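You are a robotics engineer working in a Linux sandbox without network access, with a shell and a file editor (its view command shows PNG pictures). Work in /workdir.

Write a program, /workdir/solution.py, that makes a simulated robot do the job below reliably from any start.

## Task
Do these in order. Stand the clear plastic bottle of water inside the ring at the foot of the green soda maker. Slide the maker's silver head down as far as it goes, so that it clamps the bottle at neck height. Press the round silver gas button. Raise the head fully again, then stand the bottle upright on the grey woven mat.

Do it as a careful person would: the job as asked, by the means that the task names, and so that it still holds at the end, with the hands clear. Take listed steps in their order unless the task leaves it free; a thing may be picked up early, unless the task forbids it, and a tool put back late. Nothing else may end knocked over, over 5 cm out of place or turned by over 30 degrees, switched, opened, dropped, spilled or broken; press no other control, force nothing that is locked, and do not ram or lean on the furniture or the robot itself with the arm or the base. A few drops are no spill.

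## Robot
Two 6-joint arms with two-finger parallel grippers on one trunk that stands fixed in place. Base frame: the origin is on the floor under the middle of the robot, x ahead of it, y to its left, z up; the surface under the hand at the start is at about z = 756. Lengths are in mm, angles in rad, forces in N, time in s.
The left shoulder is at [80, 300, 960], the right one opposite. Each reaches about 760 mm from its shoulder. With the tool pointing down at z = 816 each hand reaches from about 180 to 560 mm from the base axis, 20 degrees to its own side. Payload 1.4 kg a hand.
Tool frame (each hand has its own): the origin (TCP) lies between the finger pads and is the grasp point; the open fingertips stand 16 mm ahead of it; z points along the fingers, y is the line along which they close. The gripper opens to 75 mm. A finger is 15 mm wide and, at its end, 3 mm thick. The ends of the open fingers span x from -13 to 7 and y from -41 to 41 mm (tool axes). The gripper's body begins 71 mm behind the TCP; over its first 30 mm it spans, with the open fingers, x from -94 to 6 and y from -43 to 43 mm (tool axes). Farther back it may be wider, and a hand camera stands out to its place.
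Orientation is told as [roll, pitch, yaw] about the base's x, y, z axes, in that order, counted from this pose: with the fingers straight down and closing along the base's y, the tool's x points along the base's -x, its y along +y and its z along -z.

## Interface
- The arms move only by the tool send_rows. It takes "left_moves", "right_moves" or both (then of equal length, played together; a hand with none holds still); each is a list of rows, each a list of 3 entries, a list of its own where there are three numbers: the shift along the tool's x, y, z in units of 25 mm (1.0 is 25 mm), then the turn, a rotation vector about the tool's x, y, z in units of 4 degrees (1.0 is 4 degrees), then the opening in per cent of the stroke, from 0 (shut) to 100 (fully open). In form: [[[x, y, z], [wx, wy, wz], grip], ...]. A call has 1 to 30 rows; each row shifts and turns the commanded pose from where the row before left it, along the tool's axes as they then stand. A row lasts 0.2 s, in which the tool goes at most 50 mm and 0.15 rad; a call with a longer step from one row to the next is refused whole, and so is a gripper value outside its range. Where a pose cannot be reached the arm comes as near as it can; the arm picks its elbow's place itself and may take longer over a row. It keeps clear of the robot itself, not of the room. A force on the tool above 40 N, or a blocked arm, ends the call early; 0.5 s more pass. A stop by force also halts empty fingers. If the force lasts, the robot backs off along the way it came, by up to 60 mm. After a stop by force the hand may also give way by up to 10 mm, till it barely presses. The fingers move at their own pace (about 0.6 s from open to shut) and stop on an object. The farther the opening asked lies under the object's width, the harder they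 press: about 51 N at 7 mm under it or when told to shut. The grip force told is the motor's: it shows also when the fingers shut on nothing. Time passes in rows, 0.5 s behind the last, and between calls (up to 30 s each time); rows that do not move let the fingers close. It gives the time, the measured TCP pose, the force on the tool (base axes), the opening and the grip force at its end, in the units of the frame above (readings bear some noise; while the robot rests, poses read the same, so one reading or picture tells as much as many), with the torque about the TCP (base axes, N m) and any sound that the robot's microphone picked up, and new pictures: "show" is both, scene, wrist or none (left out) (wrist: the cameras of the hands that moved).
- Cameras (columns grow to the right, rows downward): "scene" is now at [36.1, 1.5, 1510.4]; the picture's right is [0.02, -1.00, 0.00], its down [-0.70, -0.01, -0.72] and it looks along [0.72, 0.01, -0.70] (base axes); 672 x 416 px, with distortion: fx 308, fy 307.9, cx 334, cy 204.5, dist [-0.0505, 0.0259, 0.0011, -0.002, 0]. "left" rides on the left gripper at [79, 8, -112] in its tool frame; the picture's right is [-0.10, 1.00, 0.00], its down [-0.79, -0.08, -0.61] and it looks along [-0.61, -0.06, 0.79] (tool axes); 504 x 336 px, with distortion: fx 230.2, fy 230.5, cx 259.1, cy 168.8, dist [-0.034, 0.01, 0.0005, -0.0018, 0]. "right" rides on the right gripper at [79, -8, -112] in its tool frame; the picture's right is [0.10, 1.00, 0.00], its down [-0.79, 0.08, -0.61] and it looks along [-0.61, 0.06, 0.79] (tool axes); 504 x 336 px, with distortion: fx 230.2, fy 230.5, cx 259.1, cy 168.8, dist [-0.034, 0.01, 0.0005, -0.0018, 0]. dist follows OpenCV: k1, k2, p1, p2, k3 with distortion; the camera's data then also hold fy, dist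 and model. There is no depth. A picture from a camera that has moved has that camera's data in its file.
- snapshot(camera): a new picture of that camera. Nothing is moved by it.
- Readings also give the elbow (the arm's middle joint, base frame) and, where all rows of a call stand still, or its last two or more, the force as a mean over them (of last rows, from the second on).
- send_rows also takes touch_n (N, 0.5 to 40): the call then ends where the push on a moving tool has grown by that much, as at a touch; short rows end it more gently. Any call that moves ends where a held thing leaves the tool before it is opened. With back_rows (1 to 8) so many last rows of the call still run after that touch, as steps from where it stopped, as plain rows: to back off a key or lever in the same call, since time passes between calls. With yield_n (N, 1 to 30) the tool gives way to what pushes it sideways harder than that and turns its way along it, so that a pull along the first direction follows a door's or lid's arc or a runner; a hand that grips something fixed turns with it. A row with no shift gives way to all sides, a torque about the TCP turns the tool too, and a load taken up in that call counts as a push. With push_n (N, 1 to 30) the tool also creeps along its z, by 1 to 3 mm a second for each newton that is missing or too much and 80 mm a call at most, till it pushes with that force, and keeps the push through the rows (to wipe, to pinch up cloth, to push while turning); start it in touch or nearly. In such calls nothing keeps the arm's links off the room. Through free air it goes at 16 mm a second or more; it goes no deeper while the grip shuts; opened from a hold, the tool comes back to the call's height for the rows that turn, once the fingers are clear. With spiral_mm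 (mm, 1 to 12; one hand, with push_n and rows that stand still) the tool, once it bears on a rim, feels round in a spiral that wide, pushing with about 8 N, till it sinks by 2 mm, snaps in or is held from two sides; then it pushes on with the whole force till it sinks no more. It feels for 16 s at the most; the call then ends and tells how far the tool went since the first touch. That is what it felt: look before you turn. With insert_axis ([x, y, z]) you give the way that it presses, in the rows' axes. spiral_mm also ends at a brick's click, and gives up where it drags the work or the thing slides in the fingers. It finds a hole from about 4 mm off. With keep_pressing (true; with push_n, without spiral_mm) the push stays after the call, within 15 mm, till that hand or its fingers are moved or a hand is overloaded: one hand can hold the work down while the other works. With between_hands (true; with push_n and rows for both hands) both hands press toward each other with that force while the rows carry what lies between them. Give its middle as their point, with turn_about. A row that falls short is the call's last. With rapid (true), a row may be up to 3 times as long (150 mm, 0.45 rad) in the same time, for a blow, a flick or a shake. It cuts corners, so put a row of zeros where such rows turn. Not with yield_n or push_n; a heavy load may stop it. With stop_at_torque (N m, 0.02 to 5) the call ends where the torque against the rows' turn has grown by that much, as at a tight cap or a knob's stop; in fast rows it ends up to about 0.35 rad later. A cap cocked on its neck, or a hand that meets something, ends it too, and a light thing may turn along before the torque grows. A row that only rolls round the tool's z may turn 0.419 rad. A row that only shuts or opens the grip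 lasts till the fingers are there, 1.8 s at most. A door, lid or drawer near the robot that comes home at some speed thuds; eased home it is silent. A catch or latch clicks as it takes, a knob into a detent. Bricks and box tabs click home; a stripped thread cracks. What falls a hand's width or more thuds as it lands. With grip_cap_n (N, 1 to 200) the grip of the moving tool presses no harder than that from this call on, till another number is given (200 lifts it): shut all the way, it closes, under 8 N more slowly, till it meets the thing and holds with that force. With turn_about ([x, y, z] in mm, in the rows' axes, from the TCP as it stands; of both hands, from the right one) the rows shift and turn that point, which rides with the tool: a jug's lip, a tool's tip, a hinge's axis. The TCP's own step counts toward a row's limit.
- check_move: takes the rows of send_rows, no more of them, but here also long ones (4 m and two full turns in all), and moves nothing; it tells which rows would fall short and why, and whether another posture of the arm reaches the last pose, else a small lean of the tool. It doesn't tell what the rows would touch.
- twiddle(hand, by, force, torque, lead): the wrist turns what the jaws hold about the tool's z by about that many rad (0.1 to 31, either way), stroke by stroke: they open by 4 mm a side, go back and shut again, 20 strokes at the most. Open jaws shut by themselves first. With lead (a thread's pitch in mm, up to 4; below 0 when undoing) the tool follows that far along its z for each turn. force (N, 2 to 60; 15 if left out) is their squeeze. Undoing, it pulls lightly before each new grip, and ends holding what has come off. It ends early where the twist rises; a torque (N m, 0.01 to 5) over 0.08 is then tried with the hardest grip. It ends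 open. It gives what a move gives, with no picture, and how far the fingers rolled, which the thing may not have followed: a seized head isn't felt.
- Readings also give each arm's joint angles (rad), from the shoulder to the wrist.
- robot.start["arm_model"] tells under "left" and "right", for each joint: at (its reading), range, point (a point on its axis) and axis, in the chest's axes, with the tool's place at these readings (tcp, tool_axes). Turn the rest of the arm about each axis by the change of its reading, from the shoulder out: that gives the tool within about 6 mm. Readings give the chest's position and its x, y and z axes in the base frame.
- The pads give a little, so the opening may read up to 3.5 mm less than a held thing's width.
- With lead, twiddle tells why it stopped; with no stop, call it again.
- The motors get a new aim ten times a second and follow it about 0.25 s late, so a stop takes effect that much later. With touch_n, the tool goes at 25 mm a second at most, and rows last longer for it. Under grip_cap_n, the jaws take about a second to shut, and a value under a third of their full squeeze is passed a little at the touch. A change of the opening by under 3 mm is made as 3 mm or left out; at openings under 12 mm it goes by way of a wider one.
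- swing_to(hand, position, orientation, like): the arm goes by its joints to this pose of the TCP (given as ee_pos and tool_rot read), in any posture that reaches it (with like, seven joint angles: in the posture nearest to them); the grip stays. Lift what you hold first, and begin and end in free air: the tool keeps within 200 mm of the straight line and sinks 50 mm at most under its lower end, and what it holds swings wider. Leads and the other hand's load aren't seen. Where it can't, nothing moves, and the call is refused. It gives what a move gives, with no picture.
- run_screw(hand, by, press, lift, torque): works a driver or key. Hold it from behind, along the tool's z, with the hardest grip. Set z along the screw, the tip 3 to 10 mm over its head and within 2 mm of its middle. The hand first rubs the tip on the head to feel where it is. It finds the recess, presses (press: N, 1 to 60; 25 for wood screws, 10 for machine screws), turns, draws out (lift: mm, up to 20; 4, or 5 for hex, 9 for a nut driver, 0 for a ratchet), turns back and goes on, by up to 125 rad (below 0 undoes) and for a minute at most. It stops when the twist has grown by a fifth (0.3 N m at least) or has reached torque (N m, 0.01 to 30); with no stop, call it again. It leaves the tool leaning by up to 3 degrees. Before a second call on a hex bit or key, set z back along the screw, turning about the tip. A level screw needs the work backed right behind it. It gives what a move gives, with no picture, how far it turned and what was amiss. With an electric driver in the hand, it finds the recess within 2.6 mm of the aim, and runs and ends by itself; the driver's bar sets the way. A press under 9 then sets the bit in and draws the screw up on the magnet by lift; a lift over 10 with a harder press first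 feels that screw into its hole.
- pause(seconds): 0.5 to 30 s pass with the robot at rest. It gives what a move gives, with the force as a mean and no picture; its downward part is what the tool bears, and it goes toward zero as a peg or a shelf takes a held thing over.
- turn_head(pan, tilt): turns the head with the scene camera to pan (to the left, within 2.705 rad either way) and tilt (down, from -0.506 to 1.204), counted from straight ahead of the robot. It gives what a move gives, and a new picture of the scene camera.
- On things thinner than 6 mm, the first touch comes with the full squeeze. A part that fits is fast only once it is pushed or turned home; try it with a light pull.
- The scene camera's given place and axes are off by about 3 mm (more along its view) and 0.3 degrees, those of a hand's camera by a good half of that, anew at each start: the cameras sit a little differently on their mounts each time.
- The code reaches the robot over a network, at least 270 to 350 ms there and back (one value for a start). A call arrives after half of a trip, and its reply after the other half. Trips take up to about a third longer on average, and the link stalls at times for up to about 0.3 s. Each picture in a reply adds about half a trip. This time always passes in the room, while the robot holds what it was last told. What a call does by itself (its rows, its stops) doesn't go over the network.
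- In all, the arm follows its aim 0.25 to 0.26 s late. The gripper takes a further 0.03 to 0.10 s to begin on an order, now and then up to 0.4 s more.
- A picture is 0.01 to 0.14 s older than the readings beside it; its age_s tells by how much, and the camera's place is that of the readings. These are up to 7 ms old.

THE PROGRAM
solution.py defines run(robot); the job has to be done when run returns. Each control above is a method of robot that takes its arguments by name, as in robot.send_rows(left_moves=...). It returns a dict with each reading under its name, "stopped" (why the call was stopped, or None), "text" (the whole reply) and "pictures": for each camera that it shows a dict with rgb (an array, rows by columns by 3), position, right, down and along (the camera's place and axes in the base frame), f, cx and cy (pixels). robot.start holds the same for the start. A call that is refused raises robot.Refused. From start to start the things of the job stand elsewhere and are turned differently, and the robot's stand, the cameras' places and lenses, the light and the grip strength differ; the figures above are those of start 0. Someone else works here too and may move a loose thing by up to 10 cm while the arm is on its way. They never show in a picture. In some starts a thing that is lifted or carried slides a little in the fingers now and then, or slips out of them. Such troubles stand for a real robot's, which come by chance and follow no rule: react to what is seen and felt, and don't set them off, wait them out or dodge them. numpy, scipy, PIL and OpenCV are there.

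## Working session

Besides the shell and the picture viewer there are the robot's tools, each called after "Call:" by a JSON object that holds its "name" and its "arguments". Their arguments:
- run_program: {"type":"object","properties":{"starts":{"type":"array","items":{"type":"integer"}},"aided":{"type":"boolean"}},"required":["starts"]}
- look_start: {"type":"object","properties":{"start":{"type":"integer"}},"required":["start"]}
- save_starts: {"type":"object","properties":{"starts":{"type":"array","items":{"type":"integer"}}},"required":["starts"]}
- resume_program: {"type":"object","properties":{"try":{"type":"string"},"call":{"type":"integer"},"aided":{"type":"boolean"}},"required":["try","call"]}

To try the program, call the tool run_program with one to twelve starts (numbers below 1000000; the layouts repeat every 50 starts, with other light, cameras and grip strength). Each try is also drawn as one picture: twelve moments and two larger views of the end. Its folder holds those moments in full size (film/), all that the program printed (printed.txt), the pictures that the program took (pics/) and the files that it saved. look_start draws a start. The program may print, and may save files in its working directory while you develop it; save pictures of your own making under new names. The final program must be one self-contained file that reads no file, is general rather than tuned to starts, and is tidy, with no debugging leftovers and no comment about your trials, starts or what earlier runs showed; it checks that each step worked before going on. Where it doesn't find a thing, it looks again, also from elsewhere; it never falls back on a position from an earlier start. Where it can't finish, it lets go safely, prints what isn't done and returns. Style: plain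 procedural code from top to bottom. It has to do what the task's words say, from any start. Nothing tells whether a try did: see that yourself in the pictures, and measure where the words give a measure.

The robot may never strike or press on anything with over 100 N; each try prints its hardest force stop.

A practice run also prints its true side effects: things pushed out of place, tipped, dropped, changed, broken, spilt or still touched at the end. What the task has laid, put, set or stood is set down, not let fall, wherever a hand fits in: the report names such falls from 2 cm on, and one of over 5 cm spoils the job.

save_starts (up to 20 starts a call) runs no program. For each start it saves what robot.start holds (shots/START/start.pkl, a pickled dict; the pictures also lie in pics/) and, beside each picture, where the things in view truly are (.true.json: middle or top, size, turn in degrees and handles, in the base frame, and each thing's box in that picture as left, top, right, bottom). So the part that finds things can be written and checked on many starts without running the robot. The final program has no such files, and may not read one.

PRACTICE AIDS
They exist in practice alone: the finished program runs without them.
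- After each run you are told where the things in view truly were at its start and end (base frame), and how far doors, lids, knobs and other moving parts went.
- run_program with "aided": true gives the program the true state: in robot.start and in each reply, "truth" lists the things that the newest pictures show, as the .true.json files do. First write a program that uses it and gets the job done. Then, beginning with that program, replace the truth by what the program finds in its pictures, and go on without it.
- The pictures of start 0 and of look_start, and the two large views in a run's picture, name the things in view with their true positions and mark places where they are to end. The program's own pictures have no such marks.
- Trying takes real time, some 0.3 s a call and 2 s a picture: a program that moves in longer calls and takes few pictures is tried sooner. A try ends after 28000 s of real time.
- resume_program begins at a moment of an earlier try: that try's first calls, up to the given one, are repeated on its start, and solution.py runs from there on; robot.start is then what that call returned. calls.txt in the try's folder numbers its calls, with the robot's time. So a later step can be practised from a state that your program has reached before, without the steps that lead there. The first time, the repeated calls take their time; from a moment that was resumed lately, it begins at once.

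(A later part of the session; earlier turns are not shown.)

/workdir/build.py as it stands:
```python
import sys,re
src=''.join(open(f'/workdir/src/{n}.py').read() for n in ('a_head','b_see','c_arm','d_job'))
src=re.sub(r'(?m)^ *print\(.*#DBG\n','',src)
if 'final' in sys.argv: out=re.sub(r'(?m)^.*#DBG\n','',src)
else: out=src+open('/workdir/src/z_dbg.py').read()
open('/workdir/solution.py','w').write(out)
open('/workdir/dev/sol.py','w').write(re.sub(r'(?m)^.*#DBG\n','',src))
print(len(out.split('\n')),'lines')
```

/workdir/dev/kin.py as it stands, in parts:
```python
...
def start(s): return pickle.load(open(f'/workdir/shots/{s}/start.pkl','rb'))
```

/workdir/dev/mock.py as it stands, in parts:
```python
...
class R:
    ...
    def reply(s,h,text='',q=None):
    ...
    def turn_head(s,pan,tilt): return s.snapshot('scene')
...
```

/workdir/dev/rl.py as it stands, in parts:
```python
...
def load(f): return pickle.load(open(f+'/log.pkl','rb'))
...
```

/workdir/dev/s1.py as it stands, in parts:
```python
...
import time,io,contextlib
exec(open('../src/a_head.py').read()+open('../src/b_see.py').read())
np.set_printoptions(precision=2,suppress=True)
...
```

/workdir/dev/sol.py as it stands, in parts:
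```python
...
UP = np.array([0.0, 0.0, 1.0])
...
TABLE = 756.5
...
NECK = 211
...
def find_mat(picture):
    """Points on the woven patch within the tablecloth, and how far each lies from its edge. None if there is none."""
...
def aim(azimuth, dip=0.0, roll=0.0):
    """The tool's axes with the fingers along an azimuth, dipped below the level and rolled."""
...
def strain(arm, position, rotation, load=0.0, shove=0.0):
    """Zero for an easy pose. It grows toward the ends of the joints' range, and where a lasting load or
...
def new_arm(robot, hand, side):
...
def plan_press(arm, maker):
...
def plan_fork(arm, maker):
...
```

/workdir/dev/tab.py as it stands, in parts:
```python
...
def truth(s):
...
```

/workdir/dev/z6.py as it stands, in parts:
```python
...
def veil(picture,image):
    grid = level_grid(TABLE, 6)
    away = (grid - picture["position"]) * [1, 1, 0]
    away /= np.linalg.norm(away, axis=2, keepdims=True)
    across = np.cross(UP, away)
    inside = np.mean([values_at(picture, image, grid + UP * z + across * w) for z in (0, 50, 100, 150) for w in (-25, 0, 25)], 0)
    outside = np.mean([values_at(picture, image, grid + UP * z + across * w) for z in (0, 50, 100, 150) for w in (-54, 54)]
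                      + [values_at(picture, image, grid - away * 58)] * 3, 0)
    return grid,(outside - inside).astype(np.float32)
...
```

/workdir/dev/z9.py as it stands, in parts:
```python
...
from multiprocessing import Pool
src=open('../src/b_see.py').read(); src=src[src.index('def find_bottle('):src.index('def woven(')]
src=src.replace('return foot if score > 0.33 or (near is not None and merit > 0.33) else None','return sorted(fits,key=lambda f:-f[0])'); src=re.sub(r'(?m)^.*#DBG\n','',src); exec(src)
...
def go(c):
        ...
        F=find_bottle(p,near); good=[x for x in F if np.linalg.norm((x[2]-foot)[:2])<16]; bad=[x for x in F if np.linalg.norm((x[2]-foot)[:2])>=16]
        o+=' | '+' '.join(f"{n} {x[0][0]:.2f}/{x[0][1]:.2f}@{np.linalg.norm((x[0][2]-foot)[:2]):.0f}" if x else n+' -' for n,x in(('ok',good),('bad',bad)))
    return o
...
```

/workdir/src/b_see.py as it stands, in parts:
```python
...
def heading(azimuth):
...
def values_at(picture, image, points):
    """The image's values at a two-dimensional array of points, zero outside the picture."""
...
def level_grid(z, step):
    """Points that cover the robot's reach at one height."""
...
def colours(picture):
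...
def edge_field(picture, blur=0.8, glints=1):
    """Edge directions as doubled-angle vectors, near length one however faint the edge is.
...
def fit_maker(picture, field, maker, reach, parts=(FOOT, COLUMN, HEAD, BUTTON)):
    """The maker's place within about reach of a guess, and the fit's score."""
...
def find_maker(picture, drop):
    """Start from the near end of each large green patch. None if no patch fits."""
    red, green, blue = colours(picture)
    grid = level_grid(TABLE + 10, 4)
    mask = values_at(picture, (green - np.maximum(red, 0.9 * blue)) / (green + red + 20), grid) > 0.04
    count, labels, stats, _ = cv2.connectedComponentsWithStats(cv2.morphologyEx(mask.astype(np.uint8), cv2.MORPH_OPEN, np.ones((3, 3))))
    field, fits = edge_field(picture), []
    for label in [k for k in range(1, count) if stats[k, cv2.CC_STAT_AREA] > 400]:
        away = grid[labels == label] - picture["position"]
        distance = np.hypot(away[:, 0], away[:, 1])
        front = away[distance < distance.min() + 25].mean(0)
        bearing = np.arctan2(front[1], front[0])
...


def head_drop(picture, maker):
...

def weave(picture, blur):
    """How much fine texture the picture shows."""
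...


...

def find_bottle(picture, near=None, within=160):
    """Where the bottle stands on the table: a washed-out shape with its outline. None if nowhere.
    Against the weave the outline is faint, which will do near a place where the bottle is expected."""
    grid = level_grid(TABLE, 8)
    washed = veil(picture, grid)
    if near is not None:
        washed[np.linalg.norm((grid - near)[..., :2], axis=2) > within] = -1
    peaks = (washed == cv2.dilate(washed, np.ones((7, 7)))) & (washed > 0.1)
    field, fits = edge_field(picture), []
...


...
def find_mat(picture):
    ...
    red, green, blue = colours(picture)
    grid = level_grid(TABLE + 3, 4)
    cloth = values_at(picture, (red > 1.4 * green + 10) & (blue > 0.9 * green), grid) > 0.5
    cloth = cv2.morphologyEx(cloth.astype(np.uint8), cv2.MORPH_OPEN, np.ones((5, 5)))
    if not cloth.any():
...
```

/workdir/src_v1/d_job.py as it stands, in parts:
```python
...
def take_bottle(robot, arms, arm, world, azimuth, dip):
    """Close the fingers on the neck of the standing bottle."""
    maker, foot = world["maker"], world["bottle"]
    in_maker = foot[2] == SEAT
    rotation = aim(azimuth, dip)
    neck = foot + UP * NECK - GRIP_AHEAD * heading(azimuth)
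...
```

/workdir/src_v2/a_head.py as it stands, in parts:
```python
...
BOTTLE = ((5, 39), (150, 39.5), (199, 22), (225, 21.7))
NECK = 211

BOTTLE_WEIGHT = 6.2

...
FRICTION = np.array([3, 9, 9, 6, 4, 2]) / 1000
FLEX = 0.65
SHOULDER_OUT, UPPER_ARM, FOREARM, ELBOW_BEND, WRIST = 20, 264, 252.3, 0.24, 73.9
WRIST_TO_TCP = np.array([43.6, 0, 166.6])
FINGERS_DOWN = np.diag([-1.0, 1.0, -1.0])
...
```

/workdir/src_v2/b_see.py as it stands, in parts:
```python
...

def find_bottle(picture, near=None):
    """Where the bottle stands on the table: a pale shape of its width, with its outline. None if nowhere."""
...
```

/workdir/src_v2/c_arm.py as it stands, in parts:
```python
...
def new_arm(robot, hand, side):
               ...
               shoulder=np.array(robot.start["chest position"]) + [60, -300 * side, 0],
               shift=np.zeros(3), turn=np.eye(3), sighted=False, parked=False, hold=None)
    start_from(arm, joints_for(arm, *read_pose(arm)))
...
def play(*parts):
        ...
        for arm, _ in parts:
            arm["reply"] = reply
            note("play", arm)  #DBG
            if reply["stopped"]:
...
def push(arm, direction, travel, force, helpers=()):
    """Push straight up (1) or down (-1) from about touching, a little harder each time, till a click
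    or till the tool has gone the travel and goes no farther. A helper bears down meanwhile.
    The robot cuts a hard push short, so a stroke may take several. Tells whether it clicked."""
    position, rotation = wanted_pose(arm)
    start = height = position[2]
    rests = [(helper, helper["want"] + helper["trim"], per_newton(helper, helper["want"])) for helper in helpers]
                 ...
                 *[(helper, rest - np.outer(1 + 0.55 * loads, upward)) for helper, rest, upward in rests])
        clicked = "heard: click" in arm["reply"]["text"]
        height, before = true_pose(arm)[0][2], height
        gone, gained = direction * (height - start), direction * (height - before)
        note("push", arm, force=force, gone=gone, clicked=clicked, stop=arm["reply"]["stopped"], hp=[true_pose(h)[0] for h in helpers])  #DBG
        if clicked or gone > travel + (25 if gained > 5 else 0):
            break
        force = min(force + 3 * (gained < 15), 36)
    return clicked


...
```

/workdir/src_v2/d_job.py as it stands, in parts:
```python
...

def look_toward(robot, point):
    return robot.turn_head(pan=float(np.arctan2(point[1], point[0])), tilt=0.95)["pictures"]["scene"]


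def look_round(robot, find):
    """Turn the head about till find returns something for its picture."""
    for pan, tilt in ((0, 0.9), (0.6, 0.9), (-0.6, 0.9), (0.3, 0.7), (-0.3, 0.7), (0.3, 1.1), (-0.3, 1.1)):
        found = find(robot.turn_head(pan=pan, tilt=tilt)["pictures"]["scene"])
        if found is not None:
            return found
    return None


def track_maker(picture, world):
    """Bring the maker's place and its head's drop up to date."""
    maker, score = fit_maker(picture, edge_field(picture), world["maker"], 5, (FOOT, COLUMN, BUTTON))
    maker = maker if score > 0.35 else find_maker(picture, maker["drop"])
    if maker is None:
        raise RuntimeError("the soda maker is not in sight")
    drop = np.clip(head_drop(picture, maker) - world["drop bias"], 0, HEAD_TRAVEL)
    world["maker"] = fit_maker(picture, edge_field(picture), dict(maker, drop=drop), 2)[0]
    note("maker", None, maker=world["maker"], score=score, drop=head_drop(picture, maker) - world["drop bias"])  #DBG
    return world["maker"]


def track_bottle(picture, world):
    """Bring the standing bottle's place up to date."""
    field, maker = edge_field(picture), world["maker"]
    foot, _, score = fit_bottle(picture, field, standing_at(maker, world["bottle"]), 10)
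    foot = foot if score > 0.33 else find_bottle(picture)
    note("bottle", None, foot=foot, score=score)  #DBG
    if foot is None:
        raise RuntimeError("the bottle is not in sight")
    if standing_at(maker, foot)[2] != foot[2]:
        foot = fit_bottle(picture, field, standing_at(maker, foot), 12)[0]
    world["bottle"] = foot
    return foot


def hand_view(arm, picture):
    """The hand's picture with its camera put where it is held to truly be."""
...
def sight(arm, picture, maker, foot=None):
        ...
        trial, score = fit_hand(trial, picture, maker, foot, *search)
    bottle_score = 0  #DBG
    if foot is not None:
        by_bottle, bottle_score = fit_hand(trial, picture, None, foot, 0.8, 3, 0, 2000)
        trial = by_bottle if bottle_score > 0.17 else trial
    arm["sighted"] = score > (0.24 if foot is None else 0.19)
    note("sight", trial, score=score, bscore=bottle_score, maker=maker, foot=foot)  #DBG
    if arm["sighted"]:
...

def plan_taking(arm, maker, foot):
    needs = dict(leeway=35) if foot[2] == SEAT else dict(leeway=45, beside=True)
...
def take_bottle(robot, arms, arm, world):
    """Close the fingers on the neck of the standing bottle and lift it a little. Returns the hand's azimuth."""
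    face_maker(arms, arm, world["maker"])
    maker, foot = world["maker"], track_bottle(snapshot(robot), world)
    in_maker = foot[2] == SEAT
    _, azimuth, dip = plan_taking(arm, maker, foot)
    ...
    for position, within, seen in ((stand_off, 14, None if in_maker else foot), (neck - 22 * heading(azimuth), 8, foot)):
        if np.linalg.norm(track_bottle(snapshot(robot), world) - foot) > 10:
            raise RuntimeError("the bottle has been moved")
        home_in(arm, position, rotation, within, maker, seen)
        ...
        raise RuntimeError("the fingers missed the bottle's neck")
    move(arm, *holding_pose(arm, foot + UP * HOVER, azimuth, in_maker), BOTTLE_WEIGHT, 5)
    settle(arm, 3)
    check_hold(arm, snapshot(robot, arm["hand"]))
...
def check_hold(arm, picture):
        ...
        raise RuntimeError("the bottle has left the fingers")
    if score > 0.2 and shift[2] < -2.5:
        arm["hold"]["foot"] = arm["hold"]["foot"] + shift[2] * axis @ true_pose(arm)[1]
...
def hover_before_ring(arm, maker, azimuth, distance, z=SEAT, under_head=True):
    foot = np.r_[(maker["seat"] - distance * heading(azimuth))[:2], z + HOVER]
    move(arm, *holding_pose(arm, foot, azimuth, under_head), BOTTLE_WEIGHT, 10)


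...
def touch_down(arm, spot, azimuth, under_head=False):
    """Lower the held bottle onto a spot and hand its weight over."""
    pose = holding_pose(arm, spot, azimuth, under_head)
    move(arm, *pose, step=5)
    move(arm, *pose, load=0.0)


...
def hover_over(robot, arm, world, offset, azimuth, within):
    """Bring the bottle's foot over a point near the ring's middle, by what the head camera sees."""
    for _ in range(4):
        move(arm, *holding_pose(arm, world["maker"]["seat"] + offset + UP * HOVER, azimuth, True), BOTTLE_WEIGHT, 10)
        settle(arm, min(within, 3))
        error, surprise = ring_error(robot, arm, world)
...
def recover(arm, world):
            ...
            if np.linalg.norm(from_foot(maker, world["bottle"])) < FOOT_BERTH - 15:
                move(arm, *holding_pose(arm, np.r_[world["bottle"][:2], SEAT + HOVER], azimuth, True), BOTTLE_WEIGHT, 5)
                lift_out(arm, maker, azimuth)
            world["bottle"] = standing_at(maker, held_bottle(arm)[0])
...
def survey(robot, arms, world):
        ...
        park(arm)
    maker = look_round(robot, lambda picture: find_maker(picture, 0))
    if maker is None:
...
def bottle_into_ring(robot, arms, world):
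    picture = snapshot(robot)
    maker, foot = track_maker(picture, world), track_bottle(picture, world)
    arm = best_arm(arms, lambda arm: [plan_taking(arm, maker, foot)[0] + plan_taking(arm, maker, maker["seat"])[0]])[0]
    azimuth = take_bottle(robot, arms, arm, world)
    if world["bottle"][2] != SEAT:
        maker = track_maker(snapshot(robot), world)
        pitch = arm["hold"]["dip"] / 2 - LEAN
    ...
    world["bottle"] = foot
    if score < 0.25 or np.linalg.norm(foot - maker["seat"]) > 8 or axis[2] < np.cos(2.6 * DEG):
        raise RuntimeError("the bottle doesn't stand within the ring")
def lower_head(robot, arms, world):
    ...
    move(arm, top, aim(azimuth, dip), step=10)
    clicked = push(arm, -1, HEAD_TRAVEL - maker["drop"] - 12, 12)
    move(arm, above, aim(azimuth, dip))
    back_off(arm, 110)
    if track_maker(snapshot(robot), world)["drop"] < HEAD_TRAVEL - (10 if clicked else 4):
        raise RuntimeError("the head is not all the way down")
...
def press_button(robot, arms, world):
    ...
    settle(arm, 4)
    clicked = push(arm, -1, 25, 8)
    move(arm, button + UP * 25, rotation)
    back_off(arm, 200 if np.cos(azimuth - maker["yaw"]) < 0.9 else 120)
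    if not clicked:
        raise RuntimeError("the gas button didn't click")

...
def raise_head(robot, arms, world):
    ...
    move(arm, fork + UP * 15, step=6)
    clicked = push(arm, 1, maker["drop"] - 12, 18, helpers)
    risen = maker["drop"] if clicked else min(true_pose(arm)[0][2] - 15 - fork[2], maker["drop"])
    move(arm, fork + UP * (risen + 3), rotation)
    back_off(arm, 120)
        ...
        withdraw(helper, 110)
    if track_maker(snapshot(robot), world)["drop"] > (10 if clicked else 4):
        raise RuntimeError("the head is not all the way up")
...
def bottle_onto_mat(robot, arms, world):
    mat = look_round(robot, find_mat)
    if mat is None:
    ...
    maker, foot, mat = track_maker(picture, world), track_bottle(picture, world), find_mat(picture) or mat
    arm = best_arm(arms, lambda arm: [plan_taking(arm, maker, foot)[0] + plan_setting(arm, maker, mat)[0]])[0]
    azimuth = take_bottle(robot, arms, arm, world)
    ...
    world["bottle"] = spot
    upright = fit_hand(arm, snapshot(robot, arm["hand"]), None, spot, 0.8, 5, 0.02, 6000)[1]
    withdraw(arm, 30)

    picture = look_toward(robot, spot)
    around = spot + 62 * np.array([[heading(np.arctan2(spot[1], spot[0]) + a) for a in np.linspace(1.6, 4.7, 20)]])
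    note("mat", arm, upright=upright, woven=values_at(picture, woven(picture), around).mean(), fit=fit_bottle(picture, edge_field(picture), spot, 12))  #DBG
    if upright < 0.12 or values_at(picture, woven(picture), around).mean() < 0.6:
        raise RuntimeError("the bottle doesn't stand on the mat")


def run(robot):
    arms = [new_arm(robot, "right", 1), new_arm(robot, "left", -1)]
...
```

```bash
cd /workdir; python - <<'E'
s=open('src/b_see.py').read()
s=s.replace('''def weave(picture, blur):''','''def on_table(picture, grid):
    """Which points of a level grid lie within the red tablecloth."""
    red, green, blue = colours(picture)
    cloth = values_at(picture, (red > 1.4 * green + 10) & (blue > 0.9 * green), grid) > 0.5
    cloth = cv2.morphologyEx(cloth.astype(np.uint8), cv2.MORPH_OPEN, np.ones((5, 5)))
    if cloth.any():
        cloth = cv2.fillConvexPoly(cloth, cv2.convexHull(cv2.findNonZero(cloth)), 1)
    return cloth > 0


def weave(picture, blur):''')
s=s.replace('''    grid = level_grid(TABLE, 8)
    washed = veil(picture, grid)
    if near is not None:
        washed[np.linalg.norm((grid - near)[..., :2], axis=2) > within] = -1
''','''    grid = level_grid(TABLE, 6)
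    in_view = np.ones(picture["rgb"].shape[:2])
    likely = on_table(picture, grid) & (values_at(picture, in_view, grid + UP * NECK) > 0.5)
    if near is not None:
        likely &= np.linalg.norm((grid - near)[..., :2], axis=2) < within
    washed = veil(picture, grid) * likely
''').replace('''np.ones((7, 7)))) & (washed > 0.1)''','''np.ones((9, 9)))) & (washed > 0.1)''')
s=s.replace('''    red, green, blue = colours(picture)
    grid = level_grid(TABLE + 3, 4)
    cloth = values_at(picture, (red > 1.4 * green + 10) & (blue > 0.9 * green), grid) > 0.5
    cloth = cv2.morphologyEx(cloth.astype(np.uint8), cv2.MORPH_OPEN, np.ones((5, 5)))
    if not cloth.any():
        return None
    table = cv2.fillConvexPoly(np.zeros_like(cloth), cv2.convexHull(cv2.findNonZero(cloth)), 1)
    mask = (values_at(picture, woven(picture), grid) > 0.5) & (table > 0)
''','''    grid = level_grid(TABLE + 3, 4)
    mask = (values_at(picture, woven(picture), grid) > 0.5) & on_table(picture, grid)
''')
open('src/b_see.py','w').write(s)
E
python build.py; cd dev; sed -i 's/@{np.linalg.norm((x\[0\]\[2\]-foot)\[:2\]):.0f}/@{(x[0][2]-foot*(n==chr(111)+chr(107)))[:2].round()}/' z9.py;  time python z9.py
```

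```text
1143 lines
51 | ok 0.44/0.18@[-4. -5.] bad 0.21/0.16@[ 726. -128.] | ok 0.44/0.18@[-4. -5.] bad 0.29/0.25@[456.  17.] | ok 0.44/0.18@[-4. -5.] bad 0.18/0.12@[341. 396.]
52 | ok 0.41/0.24@[-3. -3.] bad 0.31/0.19@[941. 164.] | ok 0.41/0.24@[-3. -3.] bad 0.26/0.08@[488. 246.] | ok - bad 0.24/0.21@[453.  63.]
54 | ok 0.40/0.16@[2. 2.] bad 0.22/0.15@[ 612. -109.] | ok 0.40/0.16@[2. 2.] bad 0.23/0.18@[412. -81.] | ok - bad 0.14/0.13@[344. 445.]
55 | ok 0.57/0.40@[ 6. -1.] bad 0.32/0.18@[948. 163.] | ok 0.57/0.40@[ 6. -1.] bad 0.27/0.17@[602. 266.] | ok - bad 0.28/0.17@[513. -73.]
57 | ok 0.42/0.26@[3. 5.] bad 0.30/0.17@[945. 172.] | ok 0.42/0.26@[2. 5.] bad 0.18/0.18@[459.  69.] | ok - bad 0.26/0.18@[407. -35.]
58 | ok 0.50/0.29@[2. 4.] bad 0.24/0.15@[623.  -2.] | ok 0.50/0.29@[2. 4.] bad 0.26/0.24@[517. 119.] | ok - bad 0.26/0.24@[517. 119.]
59 | ok 0.38/0.20@[11.  7.] bad 0.25/0.13@[585. 301.] | ok 0.38/0.20@[11.  8.] bad 0.25/0.13@[585. 301.] | ok - bad 0.26/0.22@[505.  71.]
60 | ok 0.37/0.18@[-4.  0.] bad 0.23/0.13@[936. 217.] | ok 0.37/0.18@[-4.  0.] bad 0.25/0.22@[510. 116.] | ok - bad 0.26/0.17@[619.  -7.]
61 | ok 0.53/0.30@[ 4. -3.] bad 0.25/0.19@[ 693. -135.] | ok 0.53/0.30@[ 4. -3.] bad 0.25/0.19@[ 564. -116.] | ok - bad 0.14/0.10@[382. 388.]
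62 | ok 0.49/0.26@[1. 4.] bad 0.29/0.18@[596. 274.] | ok 0.50/0.26@[1. 4.] bad 0.29/0.18@[596. 274.] | ok - bad 0.24/0.16@[558. -71.]
51 | ok 0.70/0.47@[-6.  0.] bad 0.27/0.15@[ 547. -298.] | ok 0.70/0.47@[-6.  0.] bad 0.27/0.15@[ 547. -298.] | ok - bad 0.14/0.09@[554. 218.]
52 | ok 0.75/0.57@[-5. -1.] bad 0.30/0.19@[935. 162.] | ok 0.75/0.57@[-5. -1.] bad 0.26/0.21@[407. -33.] | ok - bad 0.10/0.07@[362. 249.]
54 | ok 0.75/0.56@[3. 4.] bad 0.29/0.16@[ 554. -296.] | ok 0.75/0.56@[3. 4.] bad 0.29/0.16@[ 554. -296.] | ok - bad 0.14/0.07@[422. 476.]
55 | ok 0.70/0.51@[ 1. -3.] bad 0.45/0.27@[ 396. -165.] | ok 0.70/0.51@[ 1. -3.] bad 0.25/0.16@[515. -62.] | ok - bad 0.12/0.10@[304. 411.]
56 | ok 0.86/0.58@[ 3. -5.] bad 0.31/0.19@[622. -64.] | ok 0.86/0.58@[ 3. -5.] bad 0.25/0.15@[ 505. -332.] | ok - bad 0.14/0.10@[560. 251.]
57 | ok 0.77/0.61@[3. 3.] bad 0.32/0.19@[952. 172.] | ok 0.77/0.61@[3. 3.] bad 0.21/0.13@[ 574. -363.] | ok - bad 0.08/0.05@[370. 256.]
58 | ok 0.79/0.56@[4. 3.] bad 0.25/0.14@[ 464. -292.] | ok 0.79/0.56@[4. 3.] bad 0.25/0.14@[ 464. -292.] | ok - bad 0.08/0.06@[374. 325.]
59 | ok 0.76/0.53@[11. -2.] bad 0.27/0.25@[563.  65.] | ok 0.76/0.53@[11. -2.] bad - | ok - bad 0.16/0.13@[346. 416.]
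60 | ok 0.82/0.59@[-3.  3.] bad 0.24/0.14@[881. -56.] | ok 0.82/0.59@[-3.  3.] bad 0.19/0.12@[ 563. -247.] | ok - bad 0.11/0.06@[371. 238.]
61 | ok 0.81/0.60@[ 3. -4.] bad 0.24/0.19@[ 688. -135.] | ok 0.81/0.60@[ 3. -4.] bad - | ok - bad 0.14/0.13@[340. 370.]
62 | ok 0.72/0.53@[2. 0.] bad 0.29/0.18@[653. -74.] | ok 0.72/0.53@[2. 0.] bad 0.24/0.12@[ 591. -262.] | ok - bad 0.11/0.08@[412. 487.]
82 | ok 0.72/0.52@[-2.  0.] bad 0.26/0.15@[941. 159.] | ok 0.72/0.52@[-2.  0.] bad 0.23/0.21@[485. -49.] | ok - bad 0.10/0.08@[372. 199.]
real	0m41.973s
user	1m17.199s
sys	0m5.498s
```

```bash
cd /workdir; python - <<'E'
def sub(s,a,b):
    assert s.count(a)==1,(s.count(a),a)
    return s.replace(a,b)
s=open('src/c_arm.py').read()
s=sub(s,'''sighted=False, parked=False, hold=None)''','''sighted=False, parked=False, clicked=False, hold=None)''')
s=sub(s,'''            arm["reply"] = reply
            note("play"''','''            arm.update(reply=reply, clicked=arm["clicked"] or "heard: click" in reply["text"])
            note("play"''')
s=sub(s,'''    """Push straight up (1) or down (-1) from about touching, a little harder each time, till a click
    or till the tool has gone the travel and goes no farther. A helper bears down meanwhile.
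    The robot cuts a hard push short, so a stroke may take several. Tells whether it clicked."""
    position, rotation = wanted_pose(arm)
''','''    """Push straight up (1) or down (-1) from about touching, a little harder each time, while a helper bears down.
    Tells whether it came to an end within the travel: a click, or a stop that the hardest push doesn't move.
    The robot cuts a hard push short, so a stroke may take several."""
    arm["clicked"] = False
    position, rotation = wanted_pose(arm)
''')
s=sub(s,'''        clicked = "heard: click" in arm["reply"]["text"]
''','')
s=sub(s,'''clicked=clicked, stop''','''clicked=arm["clicked"], stop''')
s=sub(s,'''        if clicked or gone > travel + (25 if gained > 5 else 0):
            break
        force = min(force + 3 * (gained < 15), 36)
    return clicked
''','''        if arm["clicked"] or (force == HARDEST and gained < 1):
            return True
        if gone > travel + 15:
            break
        force = min(force + 3 * (gained < 15), HARDEST)
    return False
''')
open('src/c_arm.py','w').write(s)
s=open('src/a_head.py').read()
s=sub(s,'''FLEX = 0.65
''','''FLEX = 0.65
HARDEST = 36
''')
s=sub(s,'''NECK = 211

BOTTLE_WEIGHT''','''NECK = 211
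BOTTLE_WEIGHT''')
open('src/a_head.py','w').write(s)

s=open('src/d_job.py').read()
a=s.index('def look_toward('); b=s.index('def hand_view(')
s=s[:a]+'''def look_toward(robot, point):
    return robot.turn_head(pan=float(np.arctan2(point[1], point[0])), tilt=0.95)["pictures"]["scene"]


def look_for(robot, name, find, toward=None):
    """What find returns for a picture. The head looks toward a point first, then all round."""
    found = None if toward is None else find(look_toward(robot, toward))
    for pan, tilt in ((0, 0.9), (0.6, 0.9), (-0.6, 0.9), (0.3, 0.7), (-0.3, 0.7), (0.3, 1.1), (-0.3, 1.1)):
        if found is None:
            found = find(robot.turn_head(pan=pan, tilt=tilt)["pictures"]["scene"])
    if found is None:
        raise RuntimeError(f"{name} is nowhere in sight")
    return found


def refind_maker(picture, last):
    """The maker at its last place or elsewhere, or None. Its head's drop stands unless the picture clearly differs."""
    field = edge_field(picture)
    maker, score = fit_maker(picture, field, last, 5, (FOOT, COLUMN, BUTTON))
    maker = maker if score > 0.35 else find_maker(picture, last["drop"])
    if maker is None:
        return None
    drop = head_drop(picture, maker)
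    if abs(drop - last["drop"]) > 15:
        maker["drop"] = np.clip(drop, 0, HEAD_TRAVEL)
    maker = fit_maker(picture, field, maker, 2)[0]
    note("maker", None, maker=maker, score=score, drop=drop)  #DBG
    return maker


def refind_bottle(picture, world, faint=True):
    """The standing bottle's foot at its last place or elsewhere, or None. With faint, a weak outline nearby will do."""
    field, maker = edge_field(picture), world["maker"]
    foot, _, score = fit_bottle(picture, field, standing_at(maker, world["bottle"]), 10)
    foot = foot if score > 0.33 else find_bottle(picture)
    if foot is None and faint:
        foot = find_bottle(picture, world["bottle"])
    if foot is not None and standing_at(maker, foot)[2] != foot[2]:
        foot = fit_bottle(picture, field, standing_at(maker, foot), 12)[0]
    note("bottle", None, foot=foot, score=score)  #DBG
    return foot


def track_maker(robot, world):
    last = world["maker"]
    world["maker"] = look_for(robot, "the soda maker", lambda picture: refind_maker(picture, last), last["seat"])
    return world["maker"]


def track_bottle(robot, world):
    world["bottle"] = look_for(robot, "the bottle", lambda picture: refind_bottle(picture, world), world["maker"]["seat"])
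    return world["bottle"]


'''+s[b:]
s=sub(s,'''    bottle_score = 0  #DBG
    if foot is not None:
        by_bottle, bottle_score = fit_hand(trial, picture, None, foot, 0.8, 3, 0, 2000)
        trial = by_bottle if bottle_score > 0.17 else trial
    arm["sighted"] = score > (0.24 if foot is None else 0.19)
''','''    bottle_score = 0  #DBG
    arm["sighted"] = score > 0.24
    if foot is not None:
        trial, bottle_score = fit_hand(trial, picture, None, foot, 0.8, 3, 0, 2000)
        arm["sighted"] = score > 0.19 and bottle_score > 0.17
''')
s=sub(s,'''def plan_taking(''','''def bear(arm, foot, azimuth, under_head=False, step=10):
    """Bring the held bottle's foot to a point. A lift that friction holds back is cut short, and is tried harder."""
    for extra in (0, 0.6, 1.2):
        with contextlib.suppress(RuntimeError):
            return move(arm, *holding_pose(arm, foot, azimuth, under_head), BOTTLE_WEIGHT + extra, step)
        if not holds_bottle(arm):
            raise RuntimeError("the bottle has left the fingers")
    raise RuntimeError("the arm is blocked")


def plan_taking(''')
s=sub(s,'''    face_maker(arms, arm, world["maker"])
    maker, foot = world["maker"], track_bottle(snapshot(robot), world)
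    in_maker''','''    maker, foot = world["maker"], world["bottle"]
    face_maker(arms, arm, maker)
    in_maker''')
s=sub(s,'''        if np.linalg.norm(track_bottle(snapshot(robot), world) - foot) > 10:
            raise''','''        now = refind_bottle(snapshot(robot), world, faint=False)
        if now is not None and np.linalg.norm(now - foot) > 10:
            raise''')
s=sub(s,'''    move(arm, *holding_pose(arm, foot + UP * HOVER, azimuth, in_maker), BOTTLE_WEIGHT, 5)
''','''    bear(arm, foot + UP * HOVER, azimuth, in_maker, 5)
''')
s=sub(s,'''shift[2] < -2.5''','''shift[2] < -4''')
s=sub(s,'''    foot = np.r_[(maker["seat"] - distance * heading(azimuth))[:2], z + HOVER]
    move(arm, *holding_pose(arm, foot, azimuth, under_head), BOTTLE_WEIGHT, 10)
''','''    bear(arm, np.r_[(maker["seat"] - distance * heading(azimuth))[:2], z + HOVER], azimuth, under_head)
''')
s=sub(s,'''    """Lower the held bottle onto a spot and hand its weight over."""
    pose = holding_pose(arm, spot, azimuth, under_head)
    move(arm, *pose, step=5)
    move(arm, *pose, load=0.0)
''','''    """Lower the held bottle onto a spot and hand its weight over. The robot may stop the arm at the touch."""
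    pose = holding_pose(arm, spot, azimuth, under_head)
    with contextlib.suppress(RuntimeError):
        move(arm, *pose, step=5)
    if not holds_bottle(arm):
        raise RuntimeError("the bottle has left the fingers")
    move(arm, *pose, load=0.0)
''')
s=sub(s,'''        move(arm, *holding_pose(arm, world["maker"]["seat"] + offset + UP * HOVER, azimuth, True), BOTTLE_WEIGHT, 10)
''','''        bear(arm, world["maker"]["seat"] + offset + UP * HOVER, azimuth, True)
''')
s=sub(s,'''                move(arm, *holding_pose(arm, np.r_[world["bottle"][:2], SEAT + HOVER], azimuth, True), BOTTLE_WEIGHT, 5)
''','''                bear(arm, np.r_[world["bottle"][:2], SEAT + HOVER], azimuth, True, 5)
''')
a=s.index('    maker = look_round(robot, lambda picture: find_maker'); b=s.index('    arm = best_arm(arms, lambda arm: [plan_taking(arm, maker, foot)[0] + plan_taking')
s=s[:a]+'''    world["maker"] = look_for(robot, "the soda maker", lambda picture: find_maker(picture, 0))
    world["bottle"] = look_for(robot, "the bottle", find_bottle, world["maker"]["seat"])


def bottle_into_ring(robot, arms, world):
    maker, foot = track_maker(robot, world), track_bottle(robot, world)
'''+s[b:]
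s=s.replace('track_maker(snapshot(robot), world)','track_maker(robot, world)')
s=sub(s,'''    picture = snapshot(robot)
    maker = track_maker(picture, world)
    foot, axis, score''','''    maker, picture = track_maker(robot, world), snapshot(robot)
    foot, axis, score''')
s=sub(s,'''> 8 or axis[2] < np.cos(2.6 * DEG)''','''> 12 or axis[2] < np.cos(2.2 * DEG)''')
s=sub(s,'''    maker = track_maker(robot, world)
    top = on''','''    maker = track_maker(robot, world)
    if maker["drop"] == HEAD_TRAVEL:
        return
    top = on''')
s=sub(s,'''    clicked = push(arm, -1, HEAD_TRAVEL - maker["drop"] - 12, 12)
''','''    if push(arm, -1, HEAD_TRAVEL - maker["drop"], 12):
        world["maker"] = dict(maker, drop=HEAD_TRAVEL)
''')
s=sub(s,'''["drop"] < HEAD_TRAVEL - (10 if clicked else 4):''','''["drop"] < HEAD_TRAVEL:''')
s=sub(s,'''    clicked = push(arm, -1, 25, 8)
''','''    push(arm, -1, 25, 15)
''')
s=sub(s,'''    if not clicked:
        raise RuntimeError("the gas''','''    if not arm["clicked"]:
        raise RuntimeError("the gas''')
s=sub(s,'''    maker = track_maker(robot, world)
    arm, azimuth, dip, fork''','''    maker = track_maker(robot, world)
    if maker["drop"] == 0:
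        return
    arm, azimuth, dip, fork''')
s=sub(s,'''    clicked = push(arm, 1, maker["drop"] - 12, 18, helpers)
    risen = maker["drop"] if clicked else min(true_pose(arm)[0][2] - 15 - fork[2], maker["drop"])
''','''    if push(arm, 1, maker["drop"], 18, helpers):
        world["maker"] = dict(maker, drop=0)
    risen = maker["drop"] if arm["clicked"] else min(true_pose(arm)[0][2] - 15 - fork[2], maker["drop"])
''')
s=sub(s,'''["drop"] > (10 if clicked else 4):''','''["drop"] > 0:''')
a=s.index('    mat = look_round(robot, find_mat)'); b=s.index('    arm = best_arm(arms, lambda arm: [plan_taking(arm, maker, foot)[0] + plan_setting')
s=s[:a]+'''    mat = look_for(robot, "the mat", find_mat)
    mat = look_for(robot, "the mat", find_mat, mat[0].mean(0))
    maker, foot = track_maker(robot, world), track_bottle(robot, world)
'''+s[b:]
a=s.index('    upright = fit_hand('); b=s.index('def run(robot)')
s=s[:a]+'''    withdraw(arm, 30)

    picture = look_toward(robot, spot)
    foot = find_bottle(picture, spot, 50)
    note("mat", arm, foot=foot, woven=None if foot is None else on_mat(picture, foot))  #DBG
    if foot is None or not on_mat(picture, foot):
        raise RuntimeError("the bottle doesn't stand on the mat")


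'''+s[b:]
open('src/d_job.py','w').write(s)
E
grep -n "on_mat" src/*.py
```

```text
src/b_see.py:271:    on_mat = labels == labels.flat[depth.argmax()]
src/b_see.py:272:    return grid[on_mat], depth[on_mat]
src/d_job.py:514:    note("mat", arm, foot=foot, woven=None if foot is None else on_mat(picture, foot))  #DBG
src/d_job.py:515:    if foot is None or not on_mat(picture, foot):
```

```bash
cd /workdir/dev; cat > z10.py <<'E'
import sol,numpy as np,pickle
from sol import *
for f,p,foot in pickle.load(open('cases_mat.pkl','rb')):
    o=[]
    for rad in (55,62,70):
      for err in ((0,0),(-8,0),(0,8)):
        spot=foot+[*err,0]
        around = spot + rad * np.array([[heading(np.arctan2(spot[1], spot[0]) + a) for a in np.linspace(1.6, 4.7, 20)]])
        o.append('%.2f'%values_at(p,woven(p),around).mean())
      o.append('|')
    m=find_mat(p)
    print(f[-2:],foot[:2],*o,m and (m[0].mean(0)[:2].round(),m[1].max().round()))
E
python z10.py
```

```text
51 [455. 188.] 1.00 1.00 1.00 | 1.00 1.00 1.00 | 1.00 1.00 1.00 | (array([482., 333.]), np.float32(106.0))
52 [508. 260.] 1.00 1.00 1.00 | 1.00 1.00 1.00 | 1.00 1.00 1.00 | (array([483., 245.]), np.float32(117.0))
54 [449. 102.] 1.00 1.00 1.00 | 1.00 1.00 1.00 | 1.00 1.00 1.00 | (array([497., 291.]), np.float32(148.0))
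55 [554. 248.] 1.00 1.00 1.00 | 1.00 1.00 1.00 | 1.00 1.00 1.00 | (array([497., 253.]), np.float32(154.0))
57 [502. 273.] 1.00 1.00 1.00 | 1.00 1.00 1.00 | 1.00 1.00 1.00 | (array([485., 247.]), np.float32(118.0))
58 [537. 290.] 1.00 1.00 1.00 | 1.00 1.00 1.00 | 1.00 1.00 1.00 | (array([486., 313.]), np.float32(121.0))
59 [536. 267.] 1.00 1.00 1.00 | 1.00 1.00 1.00 | 1.00 1.00 1.00 | (array([550., 245.]), np.float32(121.0))
60 [483. 316.] 1.00 1.00 1.00 | 1.00 1.00 1.00 | 1.00 1.00 1.00 | (array([481., 290.]), np.float32(128.0))
61 [527.  18.] 0.75 0.76 0.80 | 0.73 0.73 0.78 | 0.70 0.69 0.75 | (array([551., 235.]), np.float32(169.0))
62 [539. 253.] 1.00 1.00 1.00 | 1.00 1.00 1.00 | 1.00 1.00 1.00 | (array([538., 248.]), np.float32(112.0))
```

```bash
cd /workdir; python - <<'E'
def sub(s,a,b):
    assert s.count(a)==1,(s.count(a),a)
    return s.replace(a,b)
s=open('src/b_see.py').read()
s=sub(s,'''    on_mat = labels == labels.flat[depth.argmax()]
    return grid[on_mat], depth[on_mat]''','''    inner = labels == labels.flat[depth.argmax()]
    return grid[inner], depth[inner]''')
s=s.replace('def find_bottle(picture, near=None, within=160)','def find_bottle(picture, near=None)').replace('axis=2) < within','axis=2) < 160')
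open('src/b_see.py','w').write(s)
s=open('src/d_job.py').read()
s=sub(s,'''def hand_view(''','''def on_mat(robot, foot):
    """Whether there is weave all round the near side of a bottle that stands here."""
    picture = look_toward(robot, foot)
    around = foot + 60 * np.array([[heading(np.arctan2(foot[1], foot[0]) + a) for a in np.linspace(1.6, 4.7, 20)]])
    note("mat", None, foot=foot, woven=values_at(picture, woven(picture), around).mean())  #DBG
    return values_at(picture, woven(picture), around).mean() > 0.9


def hand_view(''')
a=s.index('''
    picture = look_toward(robot, spot)'''); b=s.index('def run(robot)')
s=s[:a]+'''    if not on_mat(robot, track_bottle(robot, world)):
        raise RuntimeError("the bottle doesn't stand on the mat")


'''+s[b:]
s=sub(s,'''    maker, foot = track_maker(robot, world), track_bottle(robot, world)
    arm = best_arm(arms, lambda arm: [plan_taking(arm, maker, foot)[0] + plan_setting''','''    maker, foot = track_maker(robot, world), track_bottle(robot, world)
    if foot[2] == TABLE and on_mat(robot, foot):
        return
    arm = best_arm(arms, lambda arm: [plan_taking(arm, maker, foot)[0] + plan_setting''')
s=sub(s,'for _ in range(4):\n            try:','for _ in range(5):\n            try:')
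open('src/d_job.py','w').write(s)
E
python build.py; sed -n 70,200p dev/mock.py
```

```text
1174 lines
    def na(robot,h,side): a=keep['new_arm'](robot,h,side); r.arms[h]=a; return a
    def fb(p,f,foot,reach,lean=0,axis=UP,up=0): return np.r_[r.foot[:2],foot[2]],axis,.5
    def wrap(name):
        def f(*a): r.step=name; return keep[name](*a)
        setattr(sol,name,f)
    for name in('survey','bottle_into_ring','lower_head','press_button','raise_head','bottle_onto_mat'): wrap(name)
    def ba(arms,plan):
        o=keep['best_arm'](arms,plan); c=plan(o[0]); plans.append(o[0]['hand'][0].upper()+'%.1f'%c[0]+''.join('/%.0f'%(v/DEG) for v in c[1:3])); return o
    def sm(*a): o=keep['steady_maker'](*a); plans.append('H%d/%.0f/%.0f'%(o,azimuth_of(wanted_pose(a[1])[1])/DEG,-np.arcsin(wanted_pose(a[1])[1][2,2])/DEG)); return o
    vars(sol).update(steady_maker=sm,new_arm=na,best_arm=ba,find_maker=lambda p,d:dict(r.m),find_bottle=lambda p,near=None:r.foot.copy(),head_drop=lambda p,m:r.m['drop'],edge_field=lambda *a:None,
      fit_maker=lambda *a:(dict(r.m),.5),fit_bottle=fb,fit_hand=lambda arm,*a:(dict(arm),.5),fit_outline=lambda *a:(np.zeros(3),np.eye(3),.5),find_mat=lambda p:r.mat,woven=lambda p:None,values_at=lambda *a:np.ones(3))
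    o=io.StringIO()
    try:
        with contextlib.redirect_stdout(o): sol.run(r)
    finally: vars(sol).update(keep)
    lim={'col':17,'head':6,'bot':8,'q':5,'told':1,'ptold':0,'-miss':-4,'-dip':-1,'-lag':-70}
    bad=[f'{st[:5]}:{k}={v:.0f}' for (st,k),v in r.S.items() if v<lim[k] and (st,k) not in(('lower_head','head'),('raise_head','head'),('press_button','col'))]
    print(n,r.m['seat'][:2],f'{r.calls}c {r.pics}p {r.t:.0f}s',*plans,'in%.0f'%cv2.pointPolygonTest(r.C,tuple(map(float,r.foot[:2])),True),*bad,o.getvalue().replace('Done: the water is fizzed and the bottle stands on the mat.\n','')[:200])
if __name__=='__main__':
    for n in (map(int,sys.argv[1:]) if len(sys.argv)>1 else range(50)): go(n)
```

```bash
cd /workdir/dev; time python mock.py 2>&1 | cut -c1-230
```

```text
0 [512. -70.] 132c 42p 259s R1.2 R0.0/60/12 R0.0/45/12 R2.8/65/-3 H1/-55/35 L1.8 in153 raise:col=17 
1 [ 512. -120.] 132c 42p 258s R1.0 R0.0/60/12 R0.0/45/12 R1.9/60/-3 H1/-55/35 L2.9 in162 
2 [512. -70.] 132c 42p 258s R1.8 R0.0/60/12 R0.0/45/12 R2.8/65/-3 H1/-55/35 L1.8 in153 raise:col=17 
3 [562. -20.] 132c 42p 258s R1.4 R0.0/60/12 R1.6/35/6 R4.9/60/-5 H1/-55/35 L1.3 in160 
4 [ 512. -120.] 132c 42p 258s R1.0 R0.0/60/12 R0.0/45/12 R1.9/60/-3 H1/-55/35 L2.9 in162 
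5 [512. -70.] 132c 42p 259s R1.8 R0.0/60/12 R0.0/45/12 R2.8/65/-3 H1/-55/35 L1.8 in153 raise:col=17 
6 [512. -70.] 132c 42p 260s R1.4 R0.0/60/12 R0.0/45/12 R2.8/65/-3 H1/-55/35 L1.8 in153 surve:bot=1 raise:col=17 
7 [512. -70.] 132c 42p 260s R1.2 R0.0/60/12 R0.0/45/12 R2.8/65/-3 H1/-55/35 L1.8 in153 raise:col=17 
8 [512. -20.] 132c 42p 260s R2.2 R0.0/60/12 R0.0/45/12 R3.7/65/-3 H1/-55/35 L1.6 in162 raise:col=17 bottl:q=4 
9 [562. -70.] 132c 42p 259s R1.6 R0.0/60/12 R0.8/35/10 R4.1/60/-5 H1/-55/35 L2.3 in155 
10 [512. -20.] 132c 42p 258s R1.6 R0.0/60/12 R0.0/45/12 R3.7/65/-3 H1/-55/35 L1.5 in162 raise:col=17 bottl:q=4 
11 [ 562. -120.] 132c 42p 259s R0.8 R0.0/60/12 R0.4/35/12 R3.4/60/-5 H1/-55/35 L3.4 in160 
12 [562. -70.] 132c 42p 257s R1.2 R0.0/60/12 R0.8/35/10 R4.1/60/-5 H1/-55/35 L2.3 in155 
13 [512. -70.] 132c 42p 260s R1.9 R0.0/60/12 R0.0/45/12 R2.8/65/-3 H1/-55/35 L1.8 in153 surve:bot=0 raise:col=17 
14 [512. -20.] 132c 42p 258s R2.2 R0.0/60/12 R0.0/45/12 R3.7/65/-3 H1/-55/35 L1.6 in162 raise:col=17 bottl:q=4 
15 [562. -70.] 132c 42p 257s R1.4 R0.0/60/12 R0.8/35/10 R4.1/60/-5 H1/-55/35 L2.3 in155 
16 [562. -70.] 132c 42p 257s R1.4 R0.0/60/12 R0.8/35/10 R4.1/60/-5 H1/-55/35 L2.3 in155 
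17 [412. 313.] 135c 43p 272s L3.0 L0.0/-15/12 L0.0/0/12 L1.8/-15/3 H0/-46/-1 L6.6 in113 bottl:q=-149 bottl:told=0 bottl:-dip=-2 bottl:-lag=-75 lower:q=-2 lower:told=0 bottl:head=3 bottl:q=-121 bottl:told=0 
18 [562. -70.] 132c 42p 258s R1.4 R0.0/60/12 R0.8/35/10 R4.0/60/-5 H1/-55/35 L2.3 in155 
19 [ 512. -120.] 132c 42p 260s R1.4 R0.0/60/12 R0.0/45/12 R1.9/60/-3 H1/-55/35 L2.9 in162 
20 [512. -70.] 132c 42p 259s R1.2 R0.0/60/12 R0.0/45/12 R2.8/65/-3 H1/-55/35 L1.8 in153 raise:col=17 
21 [512. -70.] 132c 42p 260s R2.5 R0.0/60/12 R0.0/45/12 R2.8/65/-3 H1/-55/35 L1.8 in153 surve:bot=0 raise:col=17 
22 [512. -70.] 132c 42p 260s R1.6 R0.0/60/12 R0.0/45/12 R2.8/65/-3 H1/-55/35 L1.8 in153 raise:col=17 
23 [562. -70.] 132c 42p 258s R1.4 R0.0/60/12 R0.8/35/10 R4.1/60/-5 H1/-55/35 L2.3 in155 
24 [512. -70.] 132c 42p 259s R1.2 R0.0/60/12 R0.0/45/12 R2.8/65/-3 H1/-55/35 L1.8 in153 raise:col=17 
25 [512. -70.] 132c 42p 259s R1.2 R0.0/60/12 R0.0/45/12 R2.8/65/-3 H1/-55/35 L1.8 in153 raise:col=17 
26 [512. -70.] 132c 42p 258s R1.8 R0.0/60/12 R0.0/45/12 R2.8/65/-3 H1/-55/35 L1.8 in153 raise:col=17 
27 [562. -70.] 132c 42p 257s R1.0 R0.0/60/12 R0.8/35/10 R4.1/60/-5 H1/-55/35 L2.3 in155 
28 [512. -20.] 132c 42p 259s R1.6 R0.0/60/12 R0.0/45/12 R3.7/65/-3 H1/-55/35 L1.6 in162 raise:col=17 bottl:q=4 
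29 [ 562. -120.] 132c 42p 258s R1.4 R0.0/60/12 R0.4/35/12 R3.4/60/-5 H1/-55/35 L3.4 in160 
30 [562. -70.] 132c 42p 257s R1.0 R0.0/60/12 R0.8/35/10 R4.0/60/-5 H1/-55/35 L2.3 in155 
31 [ 512. -120.] 132c 42p 258s R1.0 R0.0/60/12 R0.0/45/12 R1.9/60/-3 H1/-55/35 L2.9 in162 surve:bot=8 
32 [512. -70.] 131c 42p 262s L2.4 L0.3/-60/12 L1.2/-45/6 R2.8/65/-3 H1/-55/35 L1.8 in153 raise:col=17 
33 [512. -20.] 132c 42p 258s R2.0 R0.0/60/12 R0.0/45/12 R3.7/65/-3 H1/-55/35 L1.6 in162 raise:col=17 bottl:q=4 
34 [562. -70.] 132c 42p 258s R1.6 R0.0/60/12 R0.8/35/10 R4.1/60/-5 H1/-55/35 L2.3 in155 
35 [512. -70.] 132c 42p 260s R1.4 R0.0/60/12 R0.0/45/12 R2.8/65/-3 H1/-55/35 L1.8 in153 surve:bot=0 raise:col=17 
36 [ 512. -120.] 132c 42p 261s R1.8 R0.0/60/12 R0.0/45/12 R1.9/60/-3 H1/-55/35 L2.9 in162 
37 [512. -20.] 132c 42p 258s R1.2 R0.0/60/12 R0.0/45/12 R3.7/65/-3 H1/-55/35 L1.6 in162 raise:col=17 bottl:q=4 
38 [562. -70.] 132c 42p 259s R1.8 R0.0/60/12 R0.8/35/10 R4.1/60/-5 H1/-55/35 L2.3 in155 
39 [ 562. -120.] 132c 42p 258s R1.2 R0.0/60/12 R0.4/35/12 R3.4/60/-5 H1/-55/35 L3.4 in160 
40 [562. -20.] 132c 42p 258s R1.8 R0.0/60/12 R1.6/35/6 R4.9/60/-5 H1/-55/35 L1.3 in160 
41 [ 512. -120.] 132c 42p 259s R1.2 R0.0/60/12 R0.0/45/12 R1.9/60/-3 H1/-55/35 L2.9 in162 
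42 [512. -20.] 130c 42p 258s L2.5 L0.0/-60/12 L0.2/-40/12 L4.5/-65/-3 H1/55/35 L1.6 in162 raise:col=17 bottl:q=4 
43 [512. -70.] 132c 42p 261s R2.2 R0.0/60/12 R0.0/45/12 R2.8/65/-3 H1/-55/35 L1.8 in153 surve:bot=0 raise:col=17 
44 [512. -70.] 132c 42p 259s R1.2 R0.0/60/12 R0.0/45/12 R2.8/65/-3 H1/-55/35 L1.8 in153 raise:col=17 
45 [ 512. -120.] 132c 42p 260s R2.6 R0.0/60/12 R0.0/45/12 R1.9/60/-3 H1/-55/35 L2.9 in162 surve:bot=2 
46 [512. -70.] 132c 42p 259s R1.2 R0.0/60/12 R0.0/45/12 R2.8/65/-3 H1/-55/35 L1.8 in153 raise:col=17 
47 [562. -70.] 132c 42p 257s R1.4 R0.0/60/12 R0.8/35/10 R4.0/60/-5 H1/-55/35 L2.3 in155 
48 [512. -70.] 132c 42p 261s R1.8 R0.0/60/12 R0.0/45/12 R2.8/65/-3 H1/-55/35 L1.8 in153 surve:bot=0 raise:col=17 
49 [ 512. -120.] 132c 42p 259s R1.0 R0.0/60/12 R0.0/45/12 R1.9/60/-3 H1/-55/35 L2.9 in162 
real	2m9.334s
user	2m9.397s
sys	0m0.100s
```

```bash
cd /workdir/dev; python - <<'E'
from tab import truth
import numpy as np,sol,pickle
from sol import *
T=truth(17)
for k,t in T.items(): print(k,{a:b for a,b in t.items() if a in('centre','top','yaw','corners','size')})
class R: start=pickle.load(open('../shots/17/start.pkl','rb'))
arms=[new_arm(R,'right',1),new_arm(R,'left',-1)]
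se=T['soda maker bottle seat']; m=dict(seat=np.r_[se['top'][:2],SEAT],yaw=(se['yaw']+90)*DEG,drop=0); foot=np.r_[T['soda bottle']['centre'][:2],TABLE]
for a in arms:
    f=lambda c:(round(c[0],1),round(c[1]/DEG),round(c[2]/DEG))
    print(a['hand'],'take',f(plan_taking(a,m,foot)),'ring',f(plan_taking(a,m,m['seat'])),'press',f(plan_press(a,m)),'fork',f(plan_fork(a,dict(m,drop=58))))
    for az in range(-45,121,15): print('  ',az,[round(strain(a,p,aim(az*DEG,-4*DEG),6.2),1) for p in (foot+UP*NECK,m['seat']+UP*NECK-140*heading(az*DEG),m['seat']+UP*NECK)])
E
```

```text
soda bottle {'centre': [448.0, 69.0, 869.0], 'size': [80.0, 79.0, 225.0], 'yaw': -93.0}
soda maker bottle seat {'top': [412.0, 313.0, 777.0], 'size': [80.0, 80.0], 'yaw': -45.0}
soda maker head {'centre': [421.0, 322.0, 1084.0]}
soda maker gas button {'centre': [495.0, 396.0, 1151.0]}
woven table mat {'centre': [174.0, 541.0, 758.0], 'corners': [[229.0, 267.0, 758.0], [453.0, 511.0, 759.0], [116.0, 825.0, 758.0], [-109.0, 581.0, 760.0]]}
soda maker {'centre': [449.0, 350.0, 952.0], 'size': [130.0, 230.0, 390.0], 'yaw': -45.0}
right take (np.float64(0.0), 90, -4) ring (np.float64(5.2), 105, -4) press (np.float64(35.9), 60, 2) fork (np.float64(27.3), 90, -5)
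   -45 [np.float64(61.0), np.float64(91.9), np.float64(85.2)]
   -30 [np.float64(29.3), np.float64(85.9), np.float64(76.2)]
   -15 [np.float64(0.0), np.float64(70.7), np.float64(24.3)]
   0 [np.float64(0.0), np.float64(14.1), np.float64(15.0)]
   15 [np.float64(0.4), np.float64(0.0), np.float64(4.8)]
   30 [np.float64(2.3), np.float64(0.6), np.float64(16.2)]
   45 [np.float64(5.5), np.float64(4.3), np.float64(26.6)]
   60 [np.float64(2.0), np.float64(10.5), np.float64(30.7)]
   75 [np.float64(0.0), np.float64(4.5), np.float64(26.8)]
   90 [np.float64(0.0), np.float64(0.7), np.float64(16.4)]
   105 [np.float64(0.0), np.float64(0.0), np.float64(4.6)]
   120 [np.float64(43.9), np.float64(13.8), np.float64(14.9)]
left take (np.float64(0.4), 0, -2) ring (np.float64(2.6), -25, 4) press (np.float64(0.0), 0, 12) fork (np.float64(1.8), -15, 3)
   -45 [np.float64(4.2), np.float64(31.4), np.float64(7.0)]
   -30 [np.float64(5.4), np.float64(37.5), np.float64(2.6)]
   -15 [np.float64(3.9), np.float64(9.6), np.float64(0.9)]
   0 [np.float64(2.7), np.float64(19.3), np.float64(2.7)]
   15 [np.float64(2.4), np.float64(9.1), np.float64(1.5)]
   30 [np.float64(10.3), np.float64(52.8), np.float64(2.1)]
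   45 [np.float64(51.6), np.float64(31.1), np.float64(5.0)]
   60 [np.float64(57.2), np.float64(34.0), np.float64(26.7)]
   75 [np.float64(59.9), np.float64(40.0), np.float64(38.8)]
   90 [np.float64(63.0), np.float64(54.1), np.float64(39.5)]
   105 [np.float64(65.7), np.float64(60.3), np.float64(43.6)]
   120 [np.float64(67.7), np.float64(65.0), np.float64(51.4)]
```

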